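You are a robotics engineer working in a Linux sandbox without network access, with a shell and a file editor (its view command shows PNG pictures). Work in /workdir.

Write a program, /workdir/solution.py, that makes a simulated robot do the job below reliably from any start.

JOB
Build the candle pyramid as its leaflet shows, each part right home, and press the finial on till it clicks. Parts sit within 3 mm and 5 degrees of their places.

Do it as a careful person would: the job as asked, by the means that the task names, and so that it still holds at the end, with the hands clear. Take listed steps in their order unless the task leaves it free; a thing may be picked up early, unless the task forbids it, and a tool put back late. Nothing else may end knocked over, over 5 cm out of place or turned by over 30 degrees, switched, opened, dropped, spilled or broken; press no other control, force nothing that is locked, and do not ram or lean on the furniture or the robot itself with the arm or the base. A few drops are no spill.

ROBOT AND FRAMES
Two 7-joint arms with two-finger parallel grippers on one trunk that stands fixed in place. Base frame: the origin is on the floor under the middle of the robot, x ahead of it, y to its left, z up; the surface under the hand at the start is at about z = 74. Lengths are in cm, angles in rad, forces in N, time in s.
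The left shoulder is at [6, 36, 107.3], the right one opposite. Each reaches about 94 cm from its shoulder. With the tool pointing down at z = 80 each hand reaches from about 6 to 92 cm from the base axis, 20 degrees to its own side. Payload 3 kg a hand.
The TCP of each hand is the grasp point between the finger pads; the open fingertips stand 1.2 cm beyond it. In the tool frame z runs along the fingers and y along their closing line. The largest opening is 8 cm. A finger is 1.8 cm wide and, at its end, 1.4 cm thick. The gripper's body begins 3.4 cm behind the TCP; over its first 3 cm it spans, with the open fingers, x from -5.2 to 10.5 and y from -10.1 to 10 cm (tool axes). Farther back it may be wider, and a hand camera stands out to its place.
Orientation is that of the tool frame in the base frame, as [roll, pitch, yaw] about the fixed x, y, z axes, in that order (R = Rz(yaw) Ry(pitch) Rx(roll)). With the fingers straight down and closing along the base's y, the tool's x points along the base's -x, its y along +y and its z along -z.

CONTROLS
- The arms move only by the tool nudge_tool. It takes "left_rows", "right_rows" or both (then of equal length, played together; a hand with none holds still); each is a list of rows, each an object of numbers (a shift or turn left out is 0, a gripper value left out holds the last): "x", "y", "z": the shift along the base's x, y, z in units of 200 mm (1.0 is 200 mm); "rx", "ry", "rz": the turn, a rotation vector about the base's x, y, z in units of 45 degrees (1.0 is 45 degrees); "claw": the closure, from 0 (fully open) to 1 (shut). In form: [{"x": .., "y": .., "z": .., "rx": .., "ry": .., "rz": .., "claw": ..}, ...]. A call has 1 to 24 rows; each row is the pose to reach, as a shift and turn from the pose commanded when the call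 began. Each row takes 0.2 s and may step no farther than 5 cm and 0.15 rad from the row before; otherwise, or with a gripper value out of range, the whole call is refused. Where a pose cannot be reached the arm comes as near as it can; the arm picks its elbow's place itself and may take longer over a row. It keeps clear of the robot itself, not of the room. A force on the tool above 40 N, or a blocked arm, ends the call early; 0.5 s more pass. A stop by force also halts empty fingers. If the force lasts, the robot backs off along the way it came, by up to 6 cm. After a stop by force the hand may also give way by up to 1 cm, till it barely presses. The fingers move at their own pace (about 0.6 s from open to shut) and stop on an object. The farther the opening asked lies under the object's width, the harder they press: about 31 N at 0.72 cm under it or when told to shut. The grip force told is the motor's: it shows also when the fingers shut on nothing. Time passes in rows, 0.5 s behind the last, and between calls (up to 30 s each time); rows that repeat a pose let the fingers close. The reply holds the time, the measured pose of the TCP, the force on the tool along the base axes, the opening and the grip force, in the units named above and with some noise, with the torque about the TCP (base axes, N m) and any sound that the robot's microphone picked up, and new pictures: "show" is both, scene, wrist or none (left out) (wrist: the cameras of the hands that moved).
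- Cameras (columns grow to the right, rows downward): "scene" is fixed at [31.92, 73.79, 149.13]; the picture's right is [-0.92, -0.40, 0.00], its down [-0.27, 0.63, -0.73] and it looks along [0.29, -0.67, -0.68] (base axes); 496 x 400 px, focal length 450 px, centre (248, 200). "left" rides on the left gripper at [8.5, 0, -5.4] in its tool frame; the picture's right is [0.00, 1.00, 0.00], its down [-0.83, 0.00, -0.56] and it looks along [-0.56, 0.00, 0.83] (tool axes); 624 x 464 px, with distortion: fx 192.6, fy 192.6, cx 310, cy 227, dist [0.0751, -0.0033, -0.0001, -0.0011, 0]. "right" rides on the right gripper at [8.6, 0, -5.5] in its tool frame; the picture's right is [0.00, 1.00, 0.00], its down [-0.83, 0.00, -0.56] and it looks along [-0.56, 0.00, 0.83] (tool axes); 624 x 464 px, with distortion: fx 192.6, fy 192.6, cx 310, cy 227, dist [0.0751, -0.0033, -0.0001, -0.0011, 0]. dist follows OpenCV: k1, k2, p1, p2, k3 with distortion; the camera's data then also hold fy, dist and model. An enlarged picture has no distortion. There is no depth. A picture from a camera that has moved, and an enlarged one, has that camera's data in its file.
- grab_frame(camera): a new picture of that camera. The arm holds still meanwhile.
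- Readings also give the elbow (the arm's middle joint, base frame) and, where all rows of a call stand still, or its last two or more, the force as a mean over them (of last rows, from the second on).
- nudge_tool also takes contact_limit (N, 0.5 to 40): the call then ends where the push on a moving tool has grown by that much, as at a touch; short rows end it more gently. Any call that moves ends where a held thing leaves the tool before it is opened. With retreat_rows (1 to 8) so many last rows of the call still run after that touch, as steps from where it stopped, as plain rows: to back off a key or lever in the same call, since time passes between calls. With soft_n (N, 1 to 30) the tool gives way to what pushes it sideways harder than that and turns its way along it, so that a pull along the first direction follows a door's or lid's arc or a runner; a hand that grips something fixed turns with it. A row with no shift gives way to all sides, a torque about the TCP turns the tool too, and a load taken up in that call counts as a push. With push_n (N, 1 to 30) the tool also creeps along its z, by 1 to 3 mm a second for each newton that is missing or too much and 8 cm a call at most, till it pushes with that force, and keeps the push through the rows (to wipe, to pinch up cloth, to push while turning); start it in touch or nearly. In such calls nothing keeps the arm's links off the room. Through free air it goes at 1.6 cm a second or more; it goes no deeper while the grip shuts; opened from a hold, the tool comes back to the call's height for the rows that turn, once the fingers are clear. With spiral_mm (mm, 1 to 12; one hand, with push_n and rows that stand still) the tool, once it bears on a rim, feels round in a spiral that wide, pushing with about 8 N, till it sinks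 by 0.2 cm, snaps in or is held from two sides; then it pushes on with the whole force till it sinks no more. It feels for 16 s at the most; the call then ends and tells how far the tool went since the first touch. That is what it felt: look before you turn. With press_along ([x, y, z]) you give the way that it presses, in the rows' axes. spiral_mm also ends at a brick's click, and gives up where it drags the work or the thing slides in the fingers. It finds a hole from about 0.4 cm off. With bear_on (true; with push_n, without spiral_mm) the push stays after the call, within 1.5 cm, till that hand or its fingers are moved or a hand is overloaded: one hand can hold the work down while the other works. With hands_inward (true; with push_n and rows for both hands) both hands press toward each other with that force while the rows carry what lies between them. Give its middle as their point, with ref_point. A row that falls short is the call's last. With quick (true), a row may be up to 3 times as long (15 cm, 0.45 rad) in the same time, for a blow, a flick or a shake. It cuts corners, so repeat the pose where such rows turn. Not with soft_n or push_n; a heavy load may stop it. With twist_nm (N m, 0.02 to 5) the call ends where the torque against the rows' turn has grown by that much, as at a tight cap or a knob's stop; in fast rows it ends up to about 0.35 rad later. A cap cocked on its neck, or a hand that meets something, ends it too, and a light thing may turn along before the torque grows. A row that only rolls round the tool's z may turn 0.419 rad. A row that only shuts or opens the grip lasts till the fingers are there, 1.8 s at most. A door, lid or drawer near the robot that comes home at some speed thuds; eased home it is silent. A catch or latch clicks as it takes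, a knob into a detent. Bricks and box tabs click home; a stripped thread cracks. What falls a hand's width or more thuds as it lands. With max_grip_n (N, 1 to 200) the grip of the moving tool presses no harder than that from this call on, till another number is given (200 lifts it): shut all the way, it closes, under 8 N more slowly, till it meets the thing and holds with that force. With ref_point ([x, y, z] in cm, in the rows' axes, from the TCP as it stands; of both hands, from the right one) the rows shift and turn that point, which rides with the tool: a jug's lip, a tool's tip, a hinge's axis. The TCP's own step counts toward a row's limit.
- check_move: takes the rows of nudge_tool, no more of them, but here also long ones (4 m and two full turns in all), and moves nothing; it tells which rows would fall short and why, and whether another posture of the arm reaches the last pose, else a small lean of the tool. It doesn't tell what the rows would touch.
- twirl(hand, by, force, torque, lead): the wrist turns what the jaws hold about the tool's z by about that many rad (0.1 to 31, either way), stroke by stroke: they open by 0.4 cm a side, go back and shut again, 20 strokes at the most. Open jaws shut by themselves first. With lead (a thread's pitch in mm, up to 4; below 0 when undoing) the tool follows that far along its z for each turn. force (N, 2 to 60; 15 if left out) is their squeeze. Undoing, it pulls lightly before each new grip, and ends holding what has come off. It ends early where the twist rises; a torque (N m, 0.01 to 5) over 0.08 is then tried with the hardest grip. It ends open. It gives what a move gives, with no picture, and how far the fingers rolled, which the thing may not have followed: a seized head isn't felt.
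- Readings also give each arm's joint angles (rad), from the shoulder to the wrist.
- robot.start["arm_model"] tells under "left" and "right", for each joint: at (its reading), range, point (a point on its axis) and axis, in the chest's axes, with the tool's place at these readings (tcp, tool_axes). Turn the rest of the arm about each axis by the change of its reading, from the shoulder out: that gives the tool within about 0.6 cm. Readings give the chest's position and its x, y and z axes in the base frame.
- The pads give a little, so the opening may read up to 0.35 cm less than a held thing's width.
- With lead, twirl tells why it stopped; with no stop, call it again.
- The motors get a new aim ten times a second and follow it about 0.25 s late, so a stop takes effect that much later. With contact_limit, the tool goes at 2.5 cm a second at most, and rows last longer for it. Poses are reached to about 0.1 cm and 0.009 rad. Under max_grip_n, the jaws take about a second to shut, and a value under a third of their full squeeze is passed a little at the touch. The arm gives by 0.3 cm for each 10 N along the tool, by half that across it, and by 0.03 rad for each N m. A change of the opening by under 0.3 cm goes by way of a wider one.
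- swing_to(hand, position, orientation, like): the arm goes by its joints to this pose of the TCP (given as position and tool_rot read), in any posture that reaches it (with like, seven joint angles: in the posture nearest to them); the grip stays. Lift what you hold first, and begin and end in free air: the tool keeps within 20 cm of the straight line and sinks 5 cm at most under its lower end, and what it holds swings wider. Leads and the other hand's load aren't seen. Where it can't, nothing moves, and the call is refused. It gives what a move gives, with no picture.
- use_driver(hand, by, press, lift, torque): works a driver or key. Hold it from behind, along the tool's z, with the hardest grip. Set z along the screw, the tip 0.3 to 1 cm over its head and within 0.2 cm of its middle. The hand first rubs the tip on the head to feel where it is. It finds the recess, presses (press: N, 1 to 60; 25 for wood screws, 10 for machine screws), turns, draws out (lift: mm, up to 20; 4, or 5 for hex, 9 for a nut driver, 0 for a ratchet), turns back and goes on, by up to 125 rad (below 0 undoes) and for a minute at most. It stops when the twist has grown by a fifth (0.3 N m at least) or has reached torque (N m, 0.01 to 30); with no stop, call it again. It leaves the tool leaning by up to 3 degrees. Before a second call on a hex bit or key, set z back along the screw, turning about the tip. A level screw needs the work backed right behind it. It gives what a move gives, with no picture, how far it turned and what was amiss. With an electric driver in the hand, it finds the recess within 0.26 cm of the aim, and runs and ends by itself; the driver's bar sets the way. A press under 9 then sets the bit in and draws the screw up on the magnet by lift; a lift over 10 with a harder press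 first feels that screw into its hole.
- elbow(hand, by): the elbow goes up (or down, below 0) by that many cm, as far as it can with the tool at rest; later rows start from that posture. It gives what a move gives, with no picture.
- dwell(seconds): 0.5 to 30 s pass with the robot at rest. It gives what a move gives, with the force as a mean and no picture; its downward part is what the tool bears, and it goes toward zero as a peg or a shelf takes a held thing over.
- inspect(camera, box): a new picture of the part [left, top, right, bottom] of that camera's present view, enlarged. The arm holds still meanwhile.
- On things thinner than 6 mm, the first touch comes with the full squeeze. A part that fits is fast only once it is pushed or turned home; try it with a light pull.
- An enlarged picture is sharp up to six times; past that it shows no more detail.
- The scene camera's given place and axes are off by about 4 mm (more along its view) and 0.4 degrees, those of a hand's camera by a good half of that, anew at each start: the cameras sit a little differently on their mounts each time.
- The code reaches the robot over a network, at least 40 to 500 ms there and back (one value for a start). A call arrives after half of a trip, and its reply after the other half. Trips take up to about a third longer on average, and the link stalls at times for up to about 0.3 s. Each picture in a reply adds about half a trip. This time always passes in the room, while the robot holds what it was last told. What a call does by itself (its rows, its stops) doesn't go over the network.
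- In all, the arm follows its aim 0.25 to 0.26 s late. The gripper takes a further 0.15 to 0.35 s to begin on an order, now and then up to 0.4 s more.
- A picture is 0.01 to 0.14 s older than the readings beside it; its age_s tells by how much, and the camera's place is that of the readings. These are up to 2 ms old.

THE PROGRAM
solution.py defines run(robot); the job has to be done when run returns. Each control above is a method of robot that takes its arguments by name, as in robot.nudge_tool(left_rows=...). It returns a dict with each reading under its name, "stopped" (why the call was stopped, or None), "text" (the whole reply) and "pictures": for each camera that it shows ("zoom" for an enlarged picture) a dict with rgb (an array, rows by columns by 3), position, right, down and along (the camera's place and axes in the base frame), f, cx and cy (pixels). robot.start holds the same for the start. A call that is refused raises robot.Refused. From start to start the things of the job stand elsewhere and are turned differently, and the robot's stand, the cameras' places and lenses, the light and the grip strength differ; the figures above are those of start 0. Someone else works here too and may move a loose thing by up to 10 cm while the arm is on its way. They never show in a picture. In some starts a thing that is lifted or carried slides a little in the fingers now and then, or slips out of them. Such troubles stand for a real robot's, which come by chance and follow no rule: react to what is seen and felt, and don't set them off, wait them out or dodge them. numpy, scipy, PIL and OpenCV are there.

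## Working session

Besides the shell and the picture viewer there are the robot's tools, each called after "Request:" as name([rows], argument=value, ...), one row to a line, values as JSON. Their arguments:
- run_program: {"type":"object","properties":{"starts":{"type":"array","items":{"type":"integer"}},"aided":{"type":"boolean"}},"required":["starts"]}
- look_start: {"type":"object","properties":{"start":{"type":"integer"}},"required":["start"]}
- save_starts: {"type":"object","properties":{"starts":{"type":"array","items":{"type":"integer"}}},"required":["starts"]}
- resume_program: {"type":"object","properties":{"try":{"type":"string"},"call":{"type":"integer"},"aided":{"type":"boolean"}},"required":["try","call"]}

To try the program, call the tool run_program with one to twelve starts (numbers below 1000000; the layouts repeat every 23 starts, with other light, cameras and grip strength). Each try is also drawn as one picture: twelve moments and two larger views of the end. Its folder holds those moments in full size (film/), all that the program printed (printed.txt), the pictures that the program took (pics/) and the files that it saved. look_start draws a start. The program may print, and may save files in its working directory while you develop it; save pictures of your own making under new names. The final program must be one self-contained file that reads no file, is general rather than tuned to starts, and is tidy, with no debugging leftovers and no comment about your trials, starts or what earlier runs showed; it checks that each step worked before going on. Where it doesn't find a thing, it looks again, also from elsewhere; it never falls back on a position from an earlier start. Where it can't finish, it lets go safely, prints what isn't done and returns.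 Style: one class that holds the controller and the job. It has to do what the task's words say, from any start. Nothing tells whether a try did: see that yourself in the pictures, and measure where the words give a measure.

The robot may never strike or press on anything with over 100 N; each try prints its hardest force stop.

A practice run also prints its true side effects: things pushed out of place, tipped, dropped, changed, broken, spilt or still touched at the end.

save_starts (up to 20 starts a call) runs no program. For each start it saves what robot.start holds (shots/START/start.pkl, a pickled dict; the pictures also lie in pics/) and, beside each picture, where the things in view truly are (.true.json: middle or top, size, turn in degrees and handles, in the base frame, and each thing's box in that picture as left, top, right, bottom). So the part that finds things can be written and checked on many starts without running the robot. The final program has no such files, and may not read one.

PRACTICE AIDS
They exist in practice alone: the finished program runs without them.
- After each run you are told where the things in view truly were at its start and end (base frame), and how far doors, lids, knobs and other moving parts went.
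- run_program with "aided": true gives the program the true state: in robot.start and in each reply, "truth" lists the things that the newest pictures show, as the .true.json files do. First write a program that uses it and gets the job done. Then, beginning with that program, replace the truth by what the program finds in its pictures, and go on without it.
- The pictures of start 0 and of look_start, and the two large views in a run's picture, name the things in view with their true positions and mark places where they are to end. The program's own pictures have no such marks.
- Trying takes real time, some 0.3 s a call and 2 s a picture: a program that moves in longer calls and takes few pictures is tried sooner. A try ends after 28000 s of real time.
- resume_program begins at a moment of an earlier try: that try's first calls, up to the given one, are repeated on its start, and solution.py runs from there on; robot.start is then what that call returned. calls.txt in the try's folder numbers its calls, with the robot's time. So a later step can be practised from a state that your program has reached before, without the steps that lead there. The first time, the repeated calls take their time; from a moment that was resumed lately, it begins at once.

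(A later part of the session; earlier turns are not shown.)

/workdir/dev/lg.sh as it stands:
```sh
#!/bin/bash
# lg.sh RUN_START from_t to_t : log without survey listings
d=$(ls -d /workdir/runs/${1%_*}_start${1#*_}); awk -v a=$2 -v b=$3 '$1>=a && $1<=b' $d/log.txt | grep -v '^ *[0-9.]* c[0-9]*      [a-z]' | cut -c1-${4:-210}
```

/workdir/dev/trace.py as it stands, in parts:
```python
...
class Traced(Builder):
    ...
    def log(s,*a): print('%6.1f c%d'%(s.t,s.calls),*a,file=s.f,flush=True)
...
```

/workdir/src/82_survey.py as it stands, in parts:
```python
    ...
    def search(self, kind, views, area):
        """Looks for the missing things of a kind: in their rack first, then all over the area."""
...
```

```bash
cd /workdir && cat > dev/wedge.py <<'EOF'
"""wedge.py RUN... : vane grips -> opening"""
import sys,re,glob,os
rows=[]
for r in sys.argv[1:]:
  for f in sorted(glob.glob('/workdir/runs/%s_start*/log.txt'%r)):
    cur=None
    for l in open(f):
        m=re.search(r'FETCH vane (\w+) cost (\S+) seat (\S+) (aside)? ?grip \((.*?)\) skew (\S+) asp (.*?)\) goal',l)
        if m: cur=dict(f=f.split('/')[3],t=l.split()[0],grip=m[5],skew=m[6],asp=m[7].split('|')[-1].split()[0],lie=None); continue
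        if 'FETCH' in l or 'SURVEY' in l: cur=None
        if cur and 'vane loose' in l: cur['lie']=re.search(r'\| (\S+) (\S+) \S+\)\s*$',l).groups()
        m=re.search(r'cmd . 2 \{\} \(.*\| (\S+) (\S+) \S+\) F (\[.*?\]) w (\S+) (\S+)',l)
        if cur and m and cur['lie']:
            cur.update(tool=(m[1],m[2]),F=m[3],w=float(m[4]),g=m[5]); rows.append(cur); cur=None
for c in sorted(rows,key=lambda c:(abs(float(c['asp'])),c['w'])):
    if abs(float(c['lie'][0]))>10 : print(c['f'],c['t'],'asp',c['asp'],'lie',*c['lie'],'skew',c['skew'],'grip',c['grip'],'tool',*c['tool'],c['F'],c['w'],c['g'])
EOF
python dev/wedge.py 021 024 025 | cut -c1-170
```

```text
024_start69 1172.5 asp 4.0 lie -15.9 16.7 skew 0.00 grip 2.10 0.00 1.32 | 180.0 0.0 180.0 tool -168.0 -16.4 [-0.2, 0.3, 2.3] 1.13 38.7
024_start72 1284.0 asp 4.0 lie -14.4 17.4 skew 0.00 grip 2.02 0.00 1.32 | 180.0 6.0 180.0 tool -170.1 -11.8 [0.3, 0.0, 0.7] 1.14 36.4
024_start74 1444.0 asp 4.0 lie -10.5 7.2 skew 0.00 grip 2.02 0.00 1.32 | 180.0 -6.0 -0.0 tool 173.7 1.2 [-0.1, 0.3, 0.4] 1.14 18.4
025_start112 1112.7 asp 15.0 lie -35.6 7.8 skew 0.00 grip 2.10 0.00 1.32 | 180.0 0.0 180.0 tool -159.5 -7.9 [-0.2, -0.7, 2.3] 1.1 24.4
024_start69 843.1 asp 15.0 lie -36.6 7.3 skew 0.00 grip 2.10 0.00 1.32 | 180.0 0.0 180.0 tool -158.3 -7.1 [0.3, 0.2, 3.4] 1.11 39.1
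024_start69 1013.8 asp 15.0 lie -36.2 7.6 skew 0.00 grip 1.94 0.00 1.31 | 180.0 -12.0 -0.0 tool 158.9 -3.6 [-2.4, -0.3, 4.0] 1.11 39.7
021_start61 1013.4 asp 15.0 lie -35.7 7.8 skew 0.00 grip 2.10 -0.00 1.32 | 180.0 0.0 -0.0 tool 159.1 7.9 [0.3, 0.5, 2.4] 1.12 22.2
025_start113 1518.0 asp 15.0 lie -36.6 7.6 skew 0.00 grip 2.10 -0.00 1.32 | 180.0 0.0 -0.0 tool 158.4 7.8 [-0.3, 0.1, 2.6] 1.12 26.7
021_start54 1115.4 asp 15.0 lie -36.8 7.6 skew 0.00 grip 1.94 0.00 1.31 | 180.0 -12.0 -0.0 tool 158.3 -3.8 [-0.4, -0.8, 3.1] 1.13 27.0
021_start62 763.4 asp 15.0 lie -41.1 12.2 skew 0.00 grip 2.18 -0.00 1.32 | 180.0 6.0 -0.0 tool 152.7 17.6 [-0.3, -0.6, 4.4] 1.13 26.3
024_start73 1199.7 asp 15.0 lie -36.4 7.5 skew 0.00 grip 2.02 0.00 1.32 | 180.0 6.0 180.0 tool -158.6 -2.2 [-0.2, -0.8, 0.1] 1.13 32.9
021_start56 1246.8 asp 15.0 lie -36.7 7.5 skew 0.00 grip 2.02 0.00 1.32 | 180.0 -6.0 -0.0 tool 158.6 2.3 [-1.2, 0.1, 2.5] 1.14 22.7
025_start103 2023.4 asp 15.0 lie -37.0 7.6 skew 0.00 grip 2.02 0.00 1.32 | 180.0 -6.0 -0.0 tool 158.1 2.0 [0.5, 1.6, 2.7] 1.14 21.6
025_start114 1141.4 asp 15.0 lie -41.2 12.1 skew 0.00 grip 2.10 -0.00 1.32 | 180.0 0.0 -0.0 tool 153.9 12.2 [-0.6, -0.2, 0.4] 1.14 17.8
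021_start54 1014.7 asp 15.0 lie -33.0 3.1 skew 0.00 grip 1.94 0.00 1.31 | 180.0 12.0 180.0 tool -161.7 8.2 [0.1, 0.1, 3.9] 1.15 26.5
021_start56 846.4 asp 15.0 lie -21.4 12.0 skew 0.00 grip 2.03 0.00 0.92 | 180.0 -12.0 -0.0 tool 173.7 -0.0 [-0.2, 0.3, 3.2] 1.15 22.4
021_start65 1039.9 asp 15.0 lie -36.4 7.6 skew 0.00 grip 2.10 0.00 1.32 | 180.0 0.0 180.0 tool -158.3 -7.5 [0.3, 0.4, 2.3] 1.15 17.0
025_start94 1026.2 asp 15.0 lie -36.4 7.9 skew 0.00 grip 2.10 -0.00 1.32 | 180.0 0.0 -0.0 tool 158.1 8.0 [-0.4, 1.4, 5.1] 1.15 40.3
025_start102 907.1 asp 15.0 lie -21.7 12.2 skew 0.00 grip 2.18 0.00 1.32 | 180.0 -6.0 180.0 tool -173.0 -18.4 [0.4, 0.5, 2.8] 1.16 17.8
025_start110 792.7 asp 15.0 lie -36.4 7.5 skew 0.00 grip 2.10 0.00 1.32 | 180.0 0.0 180.0 tool -158.5 -7.5 [-0.7, -0.8, 3.2] 1.16 15.1
025_start110 889.0 asp 15.0 lie -36.2 7.7 skew 0.00 grip 1.94 0.00 1.31 | 180.0 -12.0 -0.0 tool 159.3 -3.4 [-0.5, -0.1, -0.4] 1.16 14.4
025_start112 1018.2 asp 15.0 lie -32.9 3.4 skew 0.00 grip 2.02 0.00 1.32 | 180.0 -6.0 -0.0 tool 161.9 -2.3 [0.0, 1.1, 2.4] 1.16 25.1
025_start103 1770.8 asp 15.0 lie -36.2 7.4 skew 0.00 grip 2.10 0.00 1.32 | 180.0 0.0 180.0 tool -158.8 -7.4 [-2.5, -0.5, 5.4] 1.17 20.9
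025_start103 1509.4 asp 15.0 lie -37.1 7.6 skew 0.00 grip 2.02 0.00 1.32 | 180.0 -6.0 -0.0 tool 158.3 2.3 [-0.2, -0.6, 0.0] 1.51 25.9
021_start62 720.5 asp 15.0 lie -36.9 7.6 skew 0.00 grip 2.14 0.00 1.47 | 180.0 24.0 180.0 tool -157.2 14.8 [-1.0, -0.9, 4.3] 1.52 36.3
024_start73 1255.2 asp 15.0 lie -36.4 7.6 skew 0.00 grip 2.02 0.00 1.32 | 180.0 6.0 180.0 tool -158.6 -2.3 [-1.2, -0.4, 2.0] 1.52 34.6
025_start104 1053.8 asp 15.0 lie -36.7 7.7 skew 0.00 grip 2.14 0.00 1.47 | 180.0 24.0 180.0 tool -157.6 14.4 [-0.6, -0.6, 0.5] 1.52 38.8
025_start103 928.2 asp 15.0 lie -36.3 7.8 skew 0.00 grip 2.02 0.00 1.32 | 180.0 6.0 180.0 tool -158.6 -2.1 [0.6, 0.1, -0.2] 1.53 21.9
021_start61 746.3 asp 15.0 lie -36.8 7.8 skew 0.00 grip 2.18 -0.00 1.32 | 180.0 6.0 -0.0 tool 158.2 13.5 [-0.1, -0.9, 0.0] 1.56 19.1
025_start103 1355.6 asp 15.0 lie -36.3 7.5 skew 0.00 grip 2.02 0.00 1.32 | 180.0 6.0 180.0 tool -158.6 -2.0 [0.8, -0.4, 0.6] 1.57 25.0
025_start98 926.1 asp 21.0 lie -36.8 7.9 skew 0.00 grip 2.02 0.00 1.32 | 180.0 -6.0 -0.0 tool 164.3 2.2 [0.7, -0.1, 2.4] 1.09 25.8
024_start73 944.4 asp 21.0 lie -36.6 7.5 skew 0.00 grip 2.10 0.00 1.32 | 180.0 0.0 180.0 tool -164.4 -7.4 [-0.1, 0.1, 2.7] 1.1 25.2
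021_start60 902.1 asp 21.0 lie -35.3 7.9 skew 0.00 grip 2.10 -0.00 1.32 | 180.0 0.0 -0.0 tool 165.7 8.3 [0.8, 0.0, 2.6] 1.12 27.3
024_start72 1333.5 asp 21.0 lie -36.5 7.3 skew 0.00 grip 2.18 0.00 1.32 | 180.0 -6.0 180.0 tool -164.1 -13.2 [-0.6, -0.2, 2.8] 1.12 35.8
024_start72 1376.7 asp 21.0 lie -36.2 7.7 skew 0.00 grip 2.10 0.00 1.32 | 180.0 0.0 180.0 tool -164.9 -7.8 [-0.1, -0.2, 3.8] 1.12 36.2
024_start74 1229.9 asp 21.0 lie -36.5 7.4 skew 0.00 grip 2.18 0.00 1.32 | 180.0 -6.0 180.0 tool -163.9 -13.4 [0.7, -0.4, 4.0] 1.12 29.1
025_start113 1460.1 asp 21.0 lie -36.3 7.3 skew 0.00 grip 2.18 0.00 1.32 | 180.0 -6.0 180.0 tool -164.6 -12.7 [-0.3, 0.5, 4.6] 1.12 26.8
025_start114 889.7 asp 21.0 lie -36.5 7.4 skew 0.00 grip 2.26 0.00 1.31 | 180.0 -12.0 180.0 tool -163.4 -19.0 [1.3, -1.2, 4.3] 1.12 18.1
021_start54 968.1 asp 21.0 lie -35.7 7.8 skew 0.00 grip 2.10 -0.00 1.32 | 180.0 0.0 -0.0 tool 165.0 7.7 [-0.4, 0.8, 0.4] 1.13 26.9
021_start55 65.3 asp 21.0 lie -37.3 7.6 skew 0.00 grip 1.87 0.00 1.29 | 180.0 -18.0 -0.0 tool 163.6 -9.7 [-0.9, -0.2, 0.5] 1.13 44.1
021_start60 688.4 asp 21.0 lie -36.4 7.9 skew 0.00 grip 2.26 -0.00 1.31 | 180.0 12.0 -0.0 tool 163.8 19.7 [0.3, -0.3, 0.2] 1.13 30.4
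021_start60 851.4 asp 21.0 lie -36.7 7.7 skew 0.00 grip 2.10 -0.00 1.32 | 180.0 0.0 -0.0 tool 164.2 7.8 [0.1, 0.2, 1.9] 1.13 23.8
024_start69 79.2 asp 21.0 lie -36.4 7.9 skew 0.00 grip 2.26 -0.00 1.31 | 180.0 12.0 -0.0 tool 163.5 19.7 [-1.2, 0.1, 4.3] 1.13 39.7
024_start69 956.0 asp 21.0 lie -36.3 7.3 skew 0.00 grip 2.33 0.00 1.29 | 180.0 -18.0 180.0 tool -163.1 -24.4 [-1.3, 1.2, 3.5] 1.13 39.0
024_start86 808.9 asp 21.0 lie -36.1 7.5 skew 0.00 grip 2.10 0.00 1.32 | 180.0 0.0 180.0 tool -164.6 -7.4 [-0.1, -0.4, 0.7] 1.13 23.6
025_start113 1406.9 asp 21.0 lie -36.6 7.6 skew 0.00 grip 2.02 0.00 1.32 | 180.0 6.0 180.0 tool -164.6 -2.3 [0.0, -0.1, 2.6] 1.13 26.3
025_start94 978.8 asp 21.0 lie -37.4 7.7 skew 0.00 grip 2.10 -0.00 1.32 | 180.0 0.0 -0.0 tool 163.5 7.9 [-0.1, 0.6, -0.5] 1.13 40.1
025_start98 1240.8 asp 21.0 lie -36.6 7.3 skew 0.00 grip 2.02 0.00 1.32 | 180.0 6.0 180.0 tool -164.7 -1.5 [0.6, 0.2, 0.8] 1.13 17.7
021_start56 1032.7 asp 21.0 lie -37.4 7.7 skew 0.00 grip 2.02 0.00 1.32 | 180.0 -6.0 -0.0 tool 163.7 1.9 [1.1, -0.3, 4.3] 1.14 23.3
021_start60 644.6 asp 21.0 lie -36.3 7.4 skew 0.00 grip 2.18 0.00 1.32 | 180.0 -6.0 180.0 tool -164.2 -13.3 [-0.1, -0.8, 4.8] 1.14 27.8
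021_start62 937.6 asp 21.0 lie -36.5 7.6 skew 0.00 grip 2.02 0.00 1.32 | 180.0 6.0 180.0 tool -164.8 -2.0 [-1.1, 1.2, 2.5] 1.14 25.1
021_start62 1021.9 asp 21.0 lie -36.3 7.6 skew 0.00 grip 1.94 0.00 1.31 | 180.0 12.0 180.0 tool -164.7 3.9 [-0.3, 1.8, 4.0] 1.14 25.2
021_start65 826.5 asp 21.0 lie -36.0 7.5 skew 0.00 grip 2.18 0.00 1.32 | 180.0 -6.0 180.0 tool -164.5 -13.3 [0.5, -0.2, 2.1] 1.14 18.2
025_start102 1125.5 asp 21.0 lie -36.3 7.3 skew 0.00 grip 2.10 0.00 1.32 | 180.0 0.0 180.0 tool -164.5 -7.4 [-0.6, -0.4, 2.8] 1.14 17.4
025_start98 1102.9 asp 21.0 lie -36.4 7.3 skew 0.00 grip 2.10 0.00 1.32 | 180.0 0.0 180.0 tool -164.4 -7.2 [-0.2, 0.0, 0.4] 1.14 31.5
024_start69 1111.4 asp 21.0 lie -36.9 7.6 skew 0.00 grip 1.94 0.00 1.31 | 180.0 -12.0 -0.0 tool 164.0 -3.9 [-0.1, 0.1, 3.0] 1.15 39.7
024_start69 1226.3 asp 21.0 lie -36.4 7.4 skew 0.00 grip 2.02 0.00 1.32 | 180.0 6.0 180.0 tool -164.7 -1.6 [0.1, -0.2, 2.0] 1.15 39.0
024_start73 1292.0 asp 21.0 lie -36.9 7.8 skew 0.00 grip 2.02 0.00 1.32 | 180.0 -6.0 -0.0 tool 164.1 2.0 [0.3, -1.1, 0.1] 1.15 33.4
024_start86 73.7 asp 21.0 lie -35.8 7.6 skew 0.00 grip 2.50 0.00 1.38 | 180.0 0.0 180.0 tool -165.5 -7.5 [-0.6, -0.8, 2.5] 1.15 23.9
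025_start102 1214.8 asp 21.0 lie -36.3 7.6 skew 0.00 grip 2.02 0.00 1.32 | 180.0 6.0 180.0 tool -164.9 -2.0 [-0.6, 0.2, 2.3] 1.15 16.7
025_start104 1191.7 asp 21.0 lie -36.8 7.4 skew 0.00 grip 2.02 0.00 1.32 | 180.0 6.0 180.0 tool -164.1 -1.6 [-0.4, -0.2, 2.1] 1.15 29.7
025_start112 837.8 asp 21.0 lie -36.2 7.5 skew 0.00 grip 2.18 0.00 1.32 | 180.0 -6.0 180.0 tool -164.3 -13.5 [-0.4, -0.3, 0.2] 1.15 23.4
025_start114 933.9 asp 21.0 lie -36.3 7.5 skew 0.00 grip 2.10 0.00 1.32 | 180.0 0.0 180.0 tool -164.4 -7.5 [1.2, 1.5, 2.2] 1.15 17.7
021_start65 1181.3 asp 21.0 lie -37.4 7.7 skew 0.00 grip 2.10 -0.00 1.32 | 180.0 0.0 -0.0 tool 163.5 7.5 [-0.2, 0.5, -1.1] 1.16 18.1
024_start74 1309.2 asp 21.0 lie -37.1 10.5 skew 0.00 grip 2.10 -0.00 1.32 | 180.0 0.0 -0.0 tool 163.9 10.7 [0.2, -0.2, -0.3] 1.16 28.4
024_start86 887.9 asp 21.0 lie -36.1 7.0 skew 0.00 grip 2.26 0.00 1.31 | 180.0 -12.0 180.0 tool -164.1 -18.2 [0.4, 0.7, 2.8] 1.16 23.7
025_start102 1170.7 asp 21.0 lie -37.7 7.5 skew 0.00 grip 2.02 0.00 1.32 | 180.0 -6.0 -0.0 tool 163.7 1.8 [-0.3, -1.1, 5.8] 1.16 16.9
025_start103 1080.8 asp 21.0 lie -36.4 7.6 skew 0.00 grip 2.10 0.00 1.32 | 180.0 0.0 180.0 tool -164.8 -7.6 [-0.7, 0.6, 3.0] 1.16 21.6
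025_start103 1124.6 asp 21.0 lie -36.3 7.4 skew 0.00 grip 2.50 0.00 1.38 | 180.0 0.0 180.0 tool -164.6 -7.5 [-0.5, -1.2, 0.0] 1.16 16.7
025_start103 1622.5 asp 21.0 lie -36.3 7.5 skew 0.00 grip 2.10 0.00 1.32 | 180.0 0.0 180.0 tool -164.5 -7.7 [-1.3, 0.0, 4.0] 1.16 18.8
025_start103 1661.7 asp 21.0 lie -37.3 7.7 skew 0.00 grip 2.10 -0.00 1.32 | 180.0 0.0 -0.0 tool 163.2 7.7 [-0.4, 0.1, 2.9] 1.16 21.0
025_start104 1094.2 asp 21.0 lie -36.9 7.6 skew 0.00 grip 2.10 -0.00 1.32 | 180.0 0.0 -0.0 tool 163.9 7.6 [0.1, 0.3, 1.4] 1.16 26.8
025_start113 80.9 asp 21.0 lie -37.9 7.4 skew 0.00 grip 1.87 0.00 1.29 | 180.0 -18.0 -0.0 tool 163.2 -9.8 [0.4, 0.7, 3.1] 1.16 26.9
024_start73 1036.1 asp 21.0 lie -36.9 7.5 skew 0.00 grip 1.79 0.00 1.26 | 180.0 24.0 180.0 tool -163.2 15.9 [0.7, -1.8, 6.2] 1.17 29.7
024_start74 1394.7 asp 21.0 lie -37.1 7.3 skew 0.00 grip 2.02 0.00 1.32 | 180.0 -6.0 -0.0 tool 163.9 1.4 [1.3, -0.5, 1.0] 1.17 18.0
025_start99 1279.8 asp 21.0 lie -37.6 7.3 skew 0.00 grip 1.87 0.00 1.29 | 180.0 -18.0 -0.0 tool 163.1 -9.8 [0.2, -0.7, 3.2] 1.17 19.9
021_start61 958.3 asp 21.0 lie -36.5 7.5 skew 0.00 grip 2.32 0.00 1.44 | 180.0 12.0 180.0 tool -164.0 3.8 [0.1, 2.3, 3.0] 1.18 21.9
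025_start114 990.9 asp 21.0 lie -36.1 7.4 skew 0.00 grip 2.10 0.00 1.32 | 180.0 0.0 180.0 tool -164.7 -7.2 [0.5, 0.2, 0.1] 1.18 17.9
021_start54 919.2 asp 21.0 lie -36.5 7.4 skew 0.00 grip 2.02 0.00 1.32 | 180.0 6.0 180.0 tool -164.4 -2.0 [-0.1, -0.6, 2.8] 1.19 17.6
025_start110 836.8 asp 21.0 lie -36.2 7.5 skew 0.00 grip 2.41 0.00 1.26 | 180.0 -24.0 180.0 tool -162.1 -30.5 [-1.3, -0.1, 2.7] 1.19 14.9
025_start102 1008.4 asp 21.0 lie -36.4 7.6 skew 0.00 grip 2.18 0.00 1.32 | 180.0 -6.0 180.0 tool -164.5 -13.4 [-0.3, -0.5, 3.4] 1.2 16.6
025_start103 1003.6 asp 21.0 lie -36.6 7.7 skew 0.00 grip 2.02 0.00 1.32 | 180.0 6.0 180.0 tool -164.2 -2.3 [-1.5, -1.5, 3.9] 1.4 19.8
025_start103 1471.1 asp 21.0 lie -36.3 7.6 skew 0.00 grip 2.02 0.00 1.32 | 180.0 6.0 180.0 tool -164.6 -2.1 [0.9, 0.5, 2.2] 1.45 23.9
025_start102 1090.9 asp 21.0 lie -36.2 7.2 skew 0.00 grip 2.10 0.00 1.32 | 180.0 0.0 180.0 tool -165.0 -7.3 [0.8, 0.3, 0.2] 1.46 17.1
025_start98 1204.1 asp 21.0 lie -36.3 7.3 skew 0.00 grip 2.10 0.00 1.32 | 180.0 0.0 180.0 tool -164.6 -7.3 [-0.2, 0.5, -0.3] 1.47 25.9
025_start113 1364.0 asp 21.0 lie -35.3 8.1 skew 0.00 grip 1.87 0.00 1.29 | 180.0 -18.0 -0.0 tool 165.8 -9.3 [-0.6, 0.6, 0.0] 1.5 24.0
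025_start104 1137.7 asp 21.0 lie -37.2 7.8 skew -0.45 grip 2.14 0.00 1.47 | 180.0 24.0 180.0 tool -163.4 15.2 [-0.6, 0.3, 0.3] 1.53 38.0
025_start112 78.9 asp 21.0 lie -36.8 7.6 skew -0.45 grip 1.94 0.00 1.31 | 180.0 -12.0 -0.0 tool 164.4 -3.6 [0.5, 0.4, 0.2] 1.53 36.9
025_start103 1591.7 asp 21.0 lie -36.5 7.5 skew 0.00 grip 2.10 0.00 1.32 | 180.0 0.0 180.0 tool -164.2 -7.4 [0.0, -0.2, 2.4] 1.54 22.3
021_start54 754.4 asp 21.0 lie -46.5 9.9 skew 0.00 grip 2.18 0.00 1.32 | 180.0 -6.0 180.0 tool -153.8 -15.4 [-0.2, -0.7, 0.0] 1.55 23.3
025_start103 1401.1 asp 21.0 lie -36.5 7.5 skew 0.00 grip 2.10 0.00 1.32 | 180.0 0.0 180.0 tool -164.5 -7.6 [-0.1, -0.7, -0.3] 1.55 23.7
025_start103 1439.6 asp 21.0 lie -36.1 7.6 skew 0.00 grip 2.10 0.00 1.32 | 180.0 0.0 180.0 tool -165.3 -7.6 [0.0, 0.1, 0.8] 1.56 25.5
025_start103 1551.1 asp 21.0 lie -36.5 7.6 skew 0.00 grip 2.02 0.00 1.32 | 180.0 6.0 180.0 tool -164.7 -2.1 [-0.2, 0.2, 0.3] 1.56 22.9
024_start73 72.8 asp 30.0 lie -35.4 8.3 skew -0.45 grip 2.05 0.00 1.47 | 180.0 -30.0 -0.0 tool 174.2 -21.1 [-0.3, 0.3, 3.2] 1.1 33.3
021_start56 1124.2 asp 30.0 lie -36.9 7.5 skew 0.45 grip 1.92 0.00 1.45 | 180.0 -38.0 -0.0 tool 171.7 -30.6 [0.6, 1.5, 6.5] 1.13 22.8
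024_start89 68.0 asp 30.0 lie -34.6 8.5 skew -0.45 grip 1.92 0.00 1.45 | 180.0 -38.0 -0.0 tool 175.0 -29.9 [-2.6, -1.5, 5.9] 1.14 25.0
024_start71 75.5 asp 30.0 lie -35.9 7.8 skew 0.00 grip 2.26 -0.00 1.31 | 180.0 12.0 -0.0 tool 173.9 20.0 [-0.5, -1.0, 0.8] 1.53 28.8
025_start94 72.0 asp 30.0 lie -36.1 7.9 skew 0.00 grip 2.26 -0.00 1.31 | 180.0 12.0 -0.0 tool 173.5 19.8 [0.0, 0.1, 0.4] 1.53 38.0
021_start54 705.5 asp 30.0 lie -36.5 7.3 skew 0.00 grip 2.26 0.00 1.31 | 180.0 -12.0 180.0 tool -173.0 -19.1 [-0.2, 0.2, 0.7] 1.54 24.3
025_start104 71.2 asp 40.0 lie -36.9 7.9 skew -0.85 grip 1.92 0.00 1.45 | 180.0 -38.0 -0.0 tool -176.9 -30.4 [1.5, 0.1, 5.5] 0.76 6.5
024_start81 81.9 asp 40.0 lie -37.1 8.2 skew -0.85 grip 1.92 0.00 1.45 | 180.0 -38.0 -0.0 tool -176.8 -30.0 [0.8, 0.5, 4.2] 1.12 20.6
025_start113 1574.5 asp 40.0 lie -35.8 7.7 skew 0.45 grip 2.23 0.00 1.46 | 180.0 18.0 180.0 tool 175.7 10.1 [-0.6, 0.4, -0.6] 1.15 27.1
025_start114 97.2 asp 40.0 lie -36.4 7.8 skew 0.85 grip 1.92 0.00 1.45 | 180.0 38.0 180.0 tool 175.5 30.5 [1.5, 0.3, 9.6] 1.17 17.5
024_start73 999.2 asp 40.0 lie -37.9 7.4 skew 0.00 grip 2.02 0.00 1.32 | 180.0 -6.0 -0.0 tool -177.9 1.4 [0.5, 0.2, 1.2] 1.52 35.1
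025_start103 590.5 asp -40.0 lie -36.6 6.9 skew 0.00 grip 2.26 -0.73 0.57 | 90.0 0.0 -168.0 tool 166.1 -18.4 [0.5, -0.6, 0.2] 1.53 26.2
025_start102 806.8 asp -40.0 lie -34.8 7.9 skew 0.00 grip 1.79 -0.69 0.58 | -90.0 0.0 -24.0 tool -164.4 -15.3 [0.3, -0.5, -0.2] 1.54 18.7
024_start72 1039.8 asp 40.0 lie -37.8 7.3 skew 0.00 grip 1.99 0.00 0.91 | 180.0 -18.0 -0.0 tool -177.8 -10.1 [0.9, 0.5, 0.0] 1.55 32.4
021_start62 986.6 asp 40.0 lie -36.4 7.6 skew 0.00 grip 1.99 0.00 0.91 | 180.0 18.0 180.0 tool 176.3 10.4 [0.2, 1.1, 0.3] 1.56 36.6
024_start80 71.0 asp -40.0 lie -36.3 7.4 skew 0.00 grip 2.41 -0.69 0.57 | 90.0 0.0 -156.0 tool 164.2 -30.6 [0.0, 1.4, -0.2] 1.56 39.9
021_start65 879.2 asp 40.0 lie -37.2 7.7 skew 0.00 grip 2.18 -0.00 1.32 | 180.0 6.0 -0.0 tool -177.3 14.1 [-0.1, 0.5, 0.0] 1.57 21.7
025_start104 141.4 asp 40.0 lie -36.7 7.7 skew 0.00 grip 1.92 0.00 1.45 | 180.0 -38.0 -0.0 tool -176.2 -30.3 [-0.2, 0.0, 0.2] 1.57 38.6
025_start113 1206.1 asp 40.0 lie -36.4 7.0 skew 0.00 grip 2.26 0.00 1.31 | 180.0 -12.0 180.0 tool 176.3 -18.9 [0.3, 0.2, 0.1] 1.57 26.5
025_start98 499.0 asp 40.0 lie -36.9 7.4 skew 0.00 grip 2.10 0.00 1.32 | 180.0 0.0 180.0 tool 176.9 -7.0 [-0.2, 0.7, 0.6] 1.57 30.6
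021_start54 1065.7 asp 40.0 lie -34.6 7.8 skew -0.45 grip 2.47 0.00 1.22 | 180.0 -30.0 180.0 tool 173.3 -37.7 [-0.3, -0.2, -0.5] 1.58 26.4
021_start61 60.8 asp -40.0 lie -37.5 7.6 skew 0.00 grip 2.18 -0.75 0.57 | -90.0 0.0 6.0 tool -167.0 13.3 [0.4, 0.1, 1.1] 1.58 22.0
024_start74 1356.2 asp 40.0 lie -40.5 11.9 skew 0.00 grip 1.99 0.00 0.91 | 180.0 18.0 180.0 tool -179.1 6.0 [-0.3, 0.8, 0.0] 1.58 29.6
025_start102 73.6 asp 40.0 lie -37.0 7.4 skew 0.00 grip 2.33 0.00 1.29 | 180.0 -18.0 180.0 tool 176.9 -25.5 [-0.1, 0.0, 0.6] 1.59 21.0
025_start103 69.3 asp -40.0 lie -35.8 7.5 skew 0.00 grip 2.15 -0.89 0.57 | 90.0 0.0 -150.0 tool 162.3 -36.2 [1.0, -0.4, -0.2] 1.59 23.3
025_start112 1058.5 asp 40.0 lie -36.3 7.9 skew 0.00 grip 2.33 -0.00 1.29 | 180.0 18.0 -0.0 tool -176.0 26.1 [-0.4, 0.4, -0.6] 1.6 34.3
```

```bash
cd /workdir && cat dev/ed.py dev/load.py | head -60; dev/lg.sh 025_103 1150 1330 200 | grep -v -E "travel|spin" | head -60
```

```text
def sub(f,a,b,n=1):
    f='/workdir/src/'+f if '/' not in f else f
    s=open(f).read(); assert s.count(a)>=1,(f,a); assert n==0 or s.count(a)==n,(f,a,s.count(a)); open(f,'w').write(s.replace(a,b))
def swap(f,start,end,new):
    """replaces from the start marker up to (not including) the end marker"""
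    f='/workdir/src/'+f if '/' not in f else f
    s=open(f).read(); assert s.count(start)==1,(start,s.count(start)); i=s.index(start); j=s.index(end,i+1) if end else len(s); open(f,'w').write(s[:i]+new+s[j:])
import glob,pickle,time,sys,os
_src=''.join(open(_f).read() for _f in sorted(glob.glob('/workdir/src/*.py'))); _f='/tmp/all_%d.py'%(hash(_src)%1); open(_f,'w').write(_src); exec(compile(_src,_f,'exec'))
np.set_printoptions(suppress=True,precision=2,linewidth=170)
def P(x,y,z,yaw=0,roll=0,pitch=0):
    T=np.eye(4);T[:3,3]=x,y,z;T[:3,:3]=Rotation.from_euler('xyz',np.radians([roll,pitch,yaw])).as_matrix();return T
def show(T): return '(%.2f %.2f %.2f | %.1f %.1f %.1f)'%(*T[:3,3],*np.degrees(Rotation.from_matrix(T[:3,:3]).as_euler('xyz')))
def draw(v,bodies,s=1,others=(),colour=(255,255,0),im=None):
    if im is None: im=np.ascontiguousarray(cv2.resize(v.image[:,:,::-1],None,fx=s,fy=s,interpolation=cv2.INTER_CUBIC))
    for shape,place in bodies:
        i=outline_points(shape,place,v.place[:3,3],[*others,*v.hands],700); u,_=pixels_of(v,moved(place,shape.edges[i,0]))
        for a in (u+.5)*s-.5:
            if abs(a).max()<5000: cv2.circle(im,(int(a[0]*16),int(a[1]*16)),11,colour,-1,cv2.LINE_AA,4)
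    return im
def sheet(ims,cols,f='/tmp/a.png',w=468):
    o=[]
    for im in ims:
        h=int(w*464/624); s=min(w/im.shape[1],h/im.shape[0]); im=cv2.resize(im,None,fx=s,fy=s,interpolation=cv2.INTER_AREA if s<1 else cv2.INTER_CUBIC); c=np.zeros((h,w,3),np.uint8); c[:im.shape[0],:im.shape[1]]=im[:h,:w]; o.append(c)
    while len(o)%cols:o.append(o[0]*0)
    cv2.imwrite(f,np.vstack([np.hstack(o[i:i+cols]) for i in range(0,len(o),cols)]))
1151.1 c638    cmd r 2 {} (72.83 -30.54 76.87 | -164.6 -7.5 142.6) F [-0.5, -1.2, 0.0] w 1.16 16.7
1152.9 c640   fit#220 vane held OK ['0.34/0.38', '0.66/0.70', '0.21/0.30', '0.22/0.31'] [0.38] sh 0.8 d [0.14 0.2  0.66] [ 2.  -1.1 -0.5] (70.61 -29.05 80.10 | -13.1 7.8 -37.7)
1152.9 c640 SEAT vane right cost 1.2 seat 0  grip (2.51 -0.03 0.70 | -177.7 0.4 -179.9) skew 0.00 asp | 0.0 0.0 0.0) goal (64.62 -1.74 92.31 | -0.2 -1.2 121.0) cpu 346
1164.8 c643    post left True [16. 38. 15.] [-0.2  0.7  0.1  1.1  0.8  1.4 -1.7]
1164.8 c645   fit#221 vane held OK ['0.60/0.62'] [0.68 0.56] sh 1.6 d [0.03 0.06 0.09] [0.2 0.1 0.6] (64.73 -1.72 97.54 | -0.4 -1.2 121.5)
1164.8 c647   fit#222 hub seated OK ['0.43/0.48'] [0.25 0.71] sh 1.5 d [ 0.07 -0.13  0.02] [ 0.3  0.2 -1.3] (65.71 -3.54 90.49 | -0.1 -1.6 119.7)
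1166.7 c648    bring () rest [ 0.14 -0.04 -0.04] 0.4 deg
1168.6 c649    bring () rest [-0.12 -0.06 -0.09] 0.4 deg
1168.6 c651   fit#223 hub seated OK ['0.41/0.47'] [0.25 0.72] sh 1.4 d [ 0.01 -0.   -0.01] [-0.1 -0.3  0.1] (65.72 -3.55 90.48 | -0.3 -1.4 119.8)
1168.6 c651   fit#224 vane held OK ['0.58/0.61'] [0.63 0.6 ] sh 1.4 d [-0.05  0.07 -0.01] [-0.2 -0.4 -0.1] (64.59 -1.88 94.13 | -0.5 -1.4 119.9)
1170.1 c652    bring () rest [ 0.01 -0.01 -0.03] 0.2 deg
1172.0 c653    cmd r 14 {'contact_limit': 5} (63.59 0.20 94.35 | -177.5 1.9 -60.5) F [1.4, 0.6, 0.8] w 1.16 16.2 TOUCH 6 (
1172.0 c653    bring (0.14, inf) rest [0.03 0.   1.63] 0.2 deg
1173.5 c655    bring () rest [-0.05 -0.08 -0.03] 0.2 deg
1173.5 c657   fit#225 hub seated OK ['0.39/0.45'] [0.31 0.6 ] sh 1.5 d [ 0.03 -0.03  0.03] [-0.2 -0.2 -0.3] (65.76 -3.57 90.51 | -0.4 -1.1 119.4)
1173.5 c657   fit#226 vane held OK ['0.59/0.61'] [0.69 0.54] sh 1.4 d [0.   0.05 0.03] [-0.4 -0.5  0.1] (64.71 -1.92 94.22 | -0.7 -0.8 120.0)
1175.0 c658    bring () rest [ 0.03 -0.07  0.01] 0.7 deg
1176.8 c659    cmd r 14 {'contact_limit': 5} (63.62 0.07 94.31 | -177.5 1.8 -60.5) F [0.7, 0.4, -0.1] w 1.16 16.4 TOUCH 6 (
1176.8 c659    bring (0.14, inf) rest [ 0.02 -0.07  1.61] 0.7 deg
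1178.4 c661    bring () rest [ 0.06  0.04 -0.02] 0.7 deg
1178.4 c663   fit#227 hub seated OK ['0.40/0.46'] [0.35 0.57] sh 1.5 d [-0.   -0.01 -0.  ] [-0.3  0.2 -0.5] (65.75 -3.58 90.51 | -0.1 -0.9 118.9)
1178.4 c663   fit#228 vane held OK ['0.59/0.63'] [0.69 0.57] sh 1.5 d [-0.01 -0.04  0.02] [-0.1 -0.3 -0. ] (64.83 -1.91 94.25 | -0.9 -0.6 120.0)
1179.9 c664    bring () rest [-0.02 -0.09  0.05] 0.4 deg
1181.8 c665    cmd r 15 {'contact_limit': 5} (63.67 0.14 94.32 | -178.2 1.8 -61.9) F [0.1, 0.3, 1.8] w 1.17 15.9 TOUCH 7 (
1181.8 c665    bring (0.14, inf) rest [-0.   -0.08  1.65] 0.5 deg
1183.4 c667    bring () rest [ 0.01 -0.07  0.03] 0.4 deg
1183.4 c669   fit#229 hub seated OK ['0.38/0.45'] [0.33 0.57] sh 1.4 d [-0.01 -0.01  0.02] [-0.  -0.5  0.1] (65.74 -3.58 90.53 | -0.5 -0.6 119.1)
1183.4 c669   fit#230 vane held OK ['0.58/0.61'] [0.68 0.54] sh 1.5 d [-0.02  0.02  0.02] [-0.  0. -0.] (64.80 -1.92 94.27 | 0.1 -1.0 118.6)
1184.8 c670    bring () rest [ 0.01 -0.02 -0.02] 0.8 deg
1186.6 c671    cmd r 14 {'contact_limit': 5} (63.71 0.17 94.30 | -178.4 2.2 -61.9) F [-0.7, 0.1, 1.7] w 1.17 16.7 TOUCH 6 (
1186.6 c671    bring (0.14, inf) rest [ 0.04 -0.02  1.62] 0.8 deg
1188.2 c673    bring () rest [-0.12  0.05 -0.03] 0.8 deg
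1188.2 c675   fit#231 hub seated OK ['0.38/0.45'] [0.37 0.53] sh 1.4 d [ 0.04 -0.1   0.01] [-0.5  0.   0.7] (65.78 -3.69 90.54 | -0.3 -0.3 119.7)
1188.2 c675   fit#232 vane held OK ['0.58/0.62'] [0.7  0.54] sh 1.4 d [ 0.04 -0.02 -0.02] [ 0.1 -0.1  0.1] (64.67 -1.86 94.19 | 0.0 -1.0 118.7)
1189.6 c676    bring () rest [0.05 0.09 0.06] 0.2 deg
1191.6 c677    cmd r 15 {'contact_limit': 5} (63.64 0.19 94.26 | -178.0 1.3 -60.8) F [-0.2, 0.1, 0.1] w 1.17 16.3 TOUCH 7 (
1191.6 c677    bring (0.14, inf) rest [0.04 0.09 1.59] 0.2 deg
1208.7 c678    cmd r 4 {'push_n': 8, 'spiral_mm': 2, 'press_along': [0.0021133748139863465, 0.006378516036047094, -0.9999774238351946]} (63.47 0.17 94.18 | -177.7 1.2 -61.7) F [0.8, 0.3, 8.5] w 1.17 1
1210.2 c679    cmd r 11 {'contact_limit': 5} (63.47 0.17 94.18 | -177.7 1.2 -60.8) F [-0.2, 1.4, 0.9] w 1.17 16.3 TOUCH 5 (
1210.2 c679    bring (0.14, inf) rest [-0.13  0.07  1.52] 0.5 deg
1211.8 c681    bring () rest [-0.03 -0.05  0.01] 0.5 deg
1211.8 c683   fit#233 hub seated OK ['0.40/0.47'] [0.37 0.59] sh 1.4 d [0.01 0.03 0.03] [-0.2 -0.2  0.6] (65.79 -3.66 90.58 | -0.3 -0.0 120.4)
1211.8 c683   fit#234 vane held OK ['0.57/0.60'] [0.68 0.54] sh 1.4 d [0.03 0.01 0.07] [-1.4 -0.4 -0.1] (64.78 -2.01 94.33 | -0.4 1.3 119.7)
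1213.3 c684    bring () rest [-0.02  0.02  0.07] 0.5 deg
1215.3 c685    cmd r 15 {'contact_limit': 5} (63.52 0.13 94.24 | -178.3 2.4 -60.2) F [-0.3, 0.6, 1.6] w 1.17 16.6 TOUCH 7 (
1215.3 c685    bring (0.14, inf) rest [-0.03  0.05  1.58] 0.6 deg
1232.5 c686    cmd r 4 {'push_n': 8, 'spiral_mm': 2, 'press_along': [0.004866187332722723, 0.0033299096976752655, -0.9999826158100186]} (63.58 0.38 94.19 | -177.9 2.3 -61.3) F [-0.3, -1.1, 8.6] w 1.17
1234.0 c687    cmd r 12 {'contact_limit': 5} (63.52 0.34 94.05 | -177.9 2.6 -60.2) F [0.4, 0.1, 0.5] w 1.17 16.7 TOUCH 5 (
1234.0 c687    bring (0.14, inf) rest [-0.03  0.26  1.38] 0.1 deg
1235.8 c689    bring () rest [-0.04  0.07  0.05] 0.1 deg
1235.8 c691   fit#235 hub seated OK ['0.40/0.46'] [0.37 0.55] sh 1.4 d [-0.01 -0.02  0.02] [-0.1 -0.2 -0.7] (65.78 -3.68 90.60 | -0.5 0.1 119.6)
1235.8 c691   fit#236 vane held OK ['0.59/0.61'] [0.69 0.55] sh 1.4 d [-0.06 -0.05  0.03] [-0.5  0.2  0. ] (64.67 -1.93 94.34 | 0.0 0.3 120.3)
1237.1 c692    bring () rest [-0.1   0.02  0.09] 0.9 deg
1239.2 c693    cmd r 15 {'contact_limit': 5} (63.60 0.18 94.23 | -178.0 2.5 -60.2) F [-0.6, 0.8, 0.8] w 1.17 16.4 TOUCH 7 (
1239.2 c693    bring (0.14, inf) rest [-0.01  0.06  1.58] 1.1 deg
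1256.4 c694    cmd r 4 {'push_n': 8, 'spiral_mm': 2, 'press_along': [0.00802923385200278, 0.0020358524975925213, -0.9999656927656855]} (63.64 0.28 94.21 | -177.8 2.5 -61.3) F [-0.2, -0.1, 8.2] w 1.17 
1257.8 c695    cmd r 12 {'contact_limit': 5} (63.60 0.32 94.09 | -178.1 2.5 -60.1) F [0.2, 0.0, 0.3] w 1.17 16.9 TOUCH 4 (
1257.8 c695    bring (0.14, inf) rest [-0.    0.2   1.44] 1.2 deg
1259.6 c697    bring () rest [-0.06 -0.04 -0.03] 0.2 deg
1259.6 c699   fit#237 hub seated OK ['0.41/0.48'] [0.36 0.62] sh 1.4 d [ 0.    0.01 -0.04] [-0.2  0.  -1.3] (65.78 -3.68 90.56 | -0.3 0.3 118.3)
```

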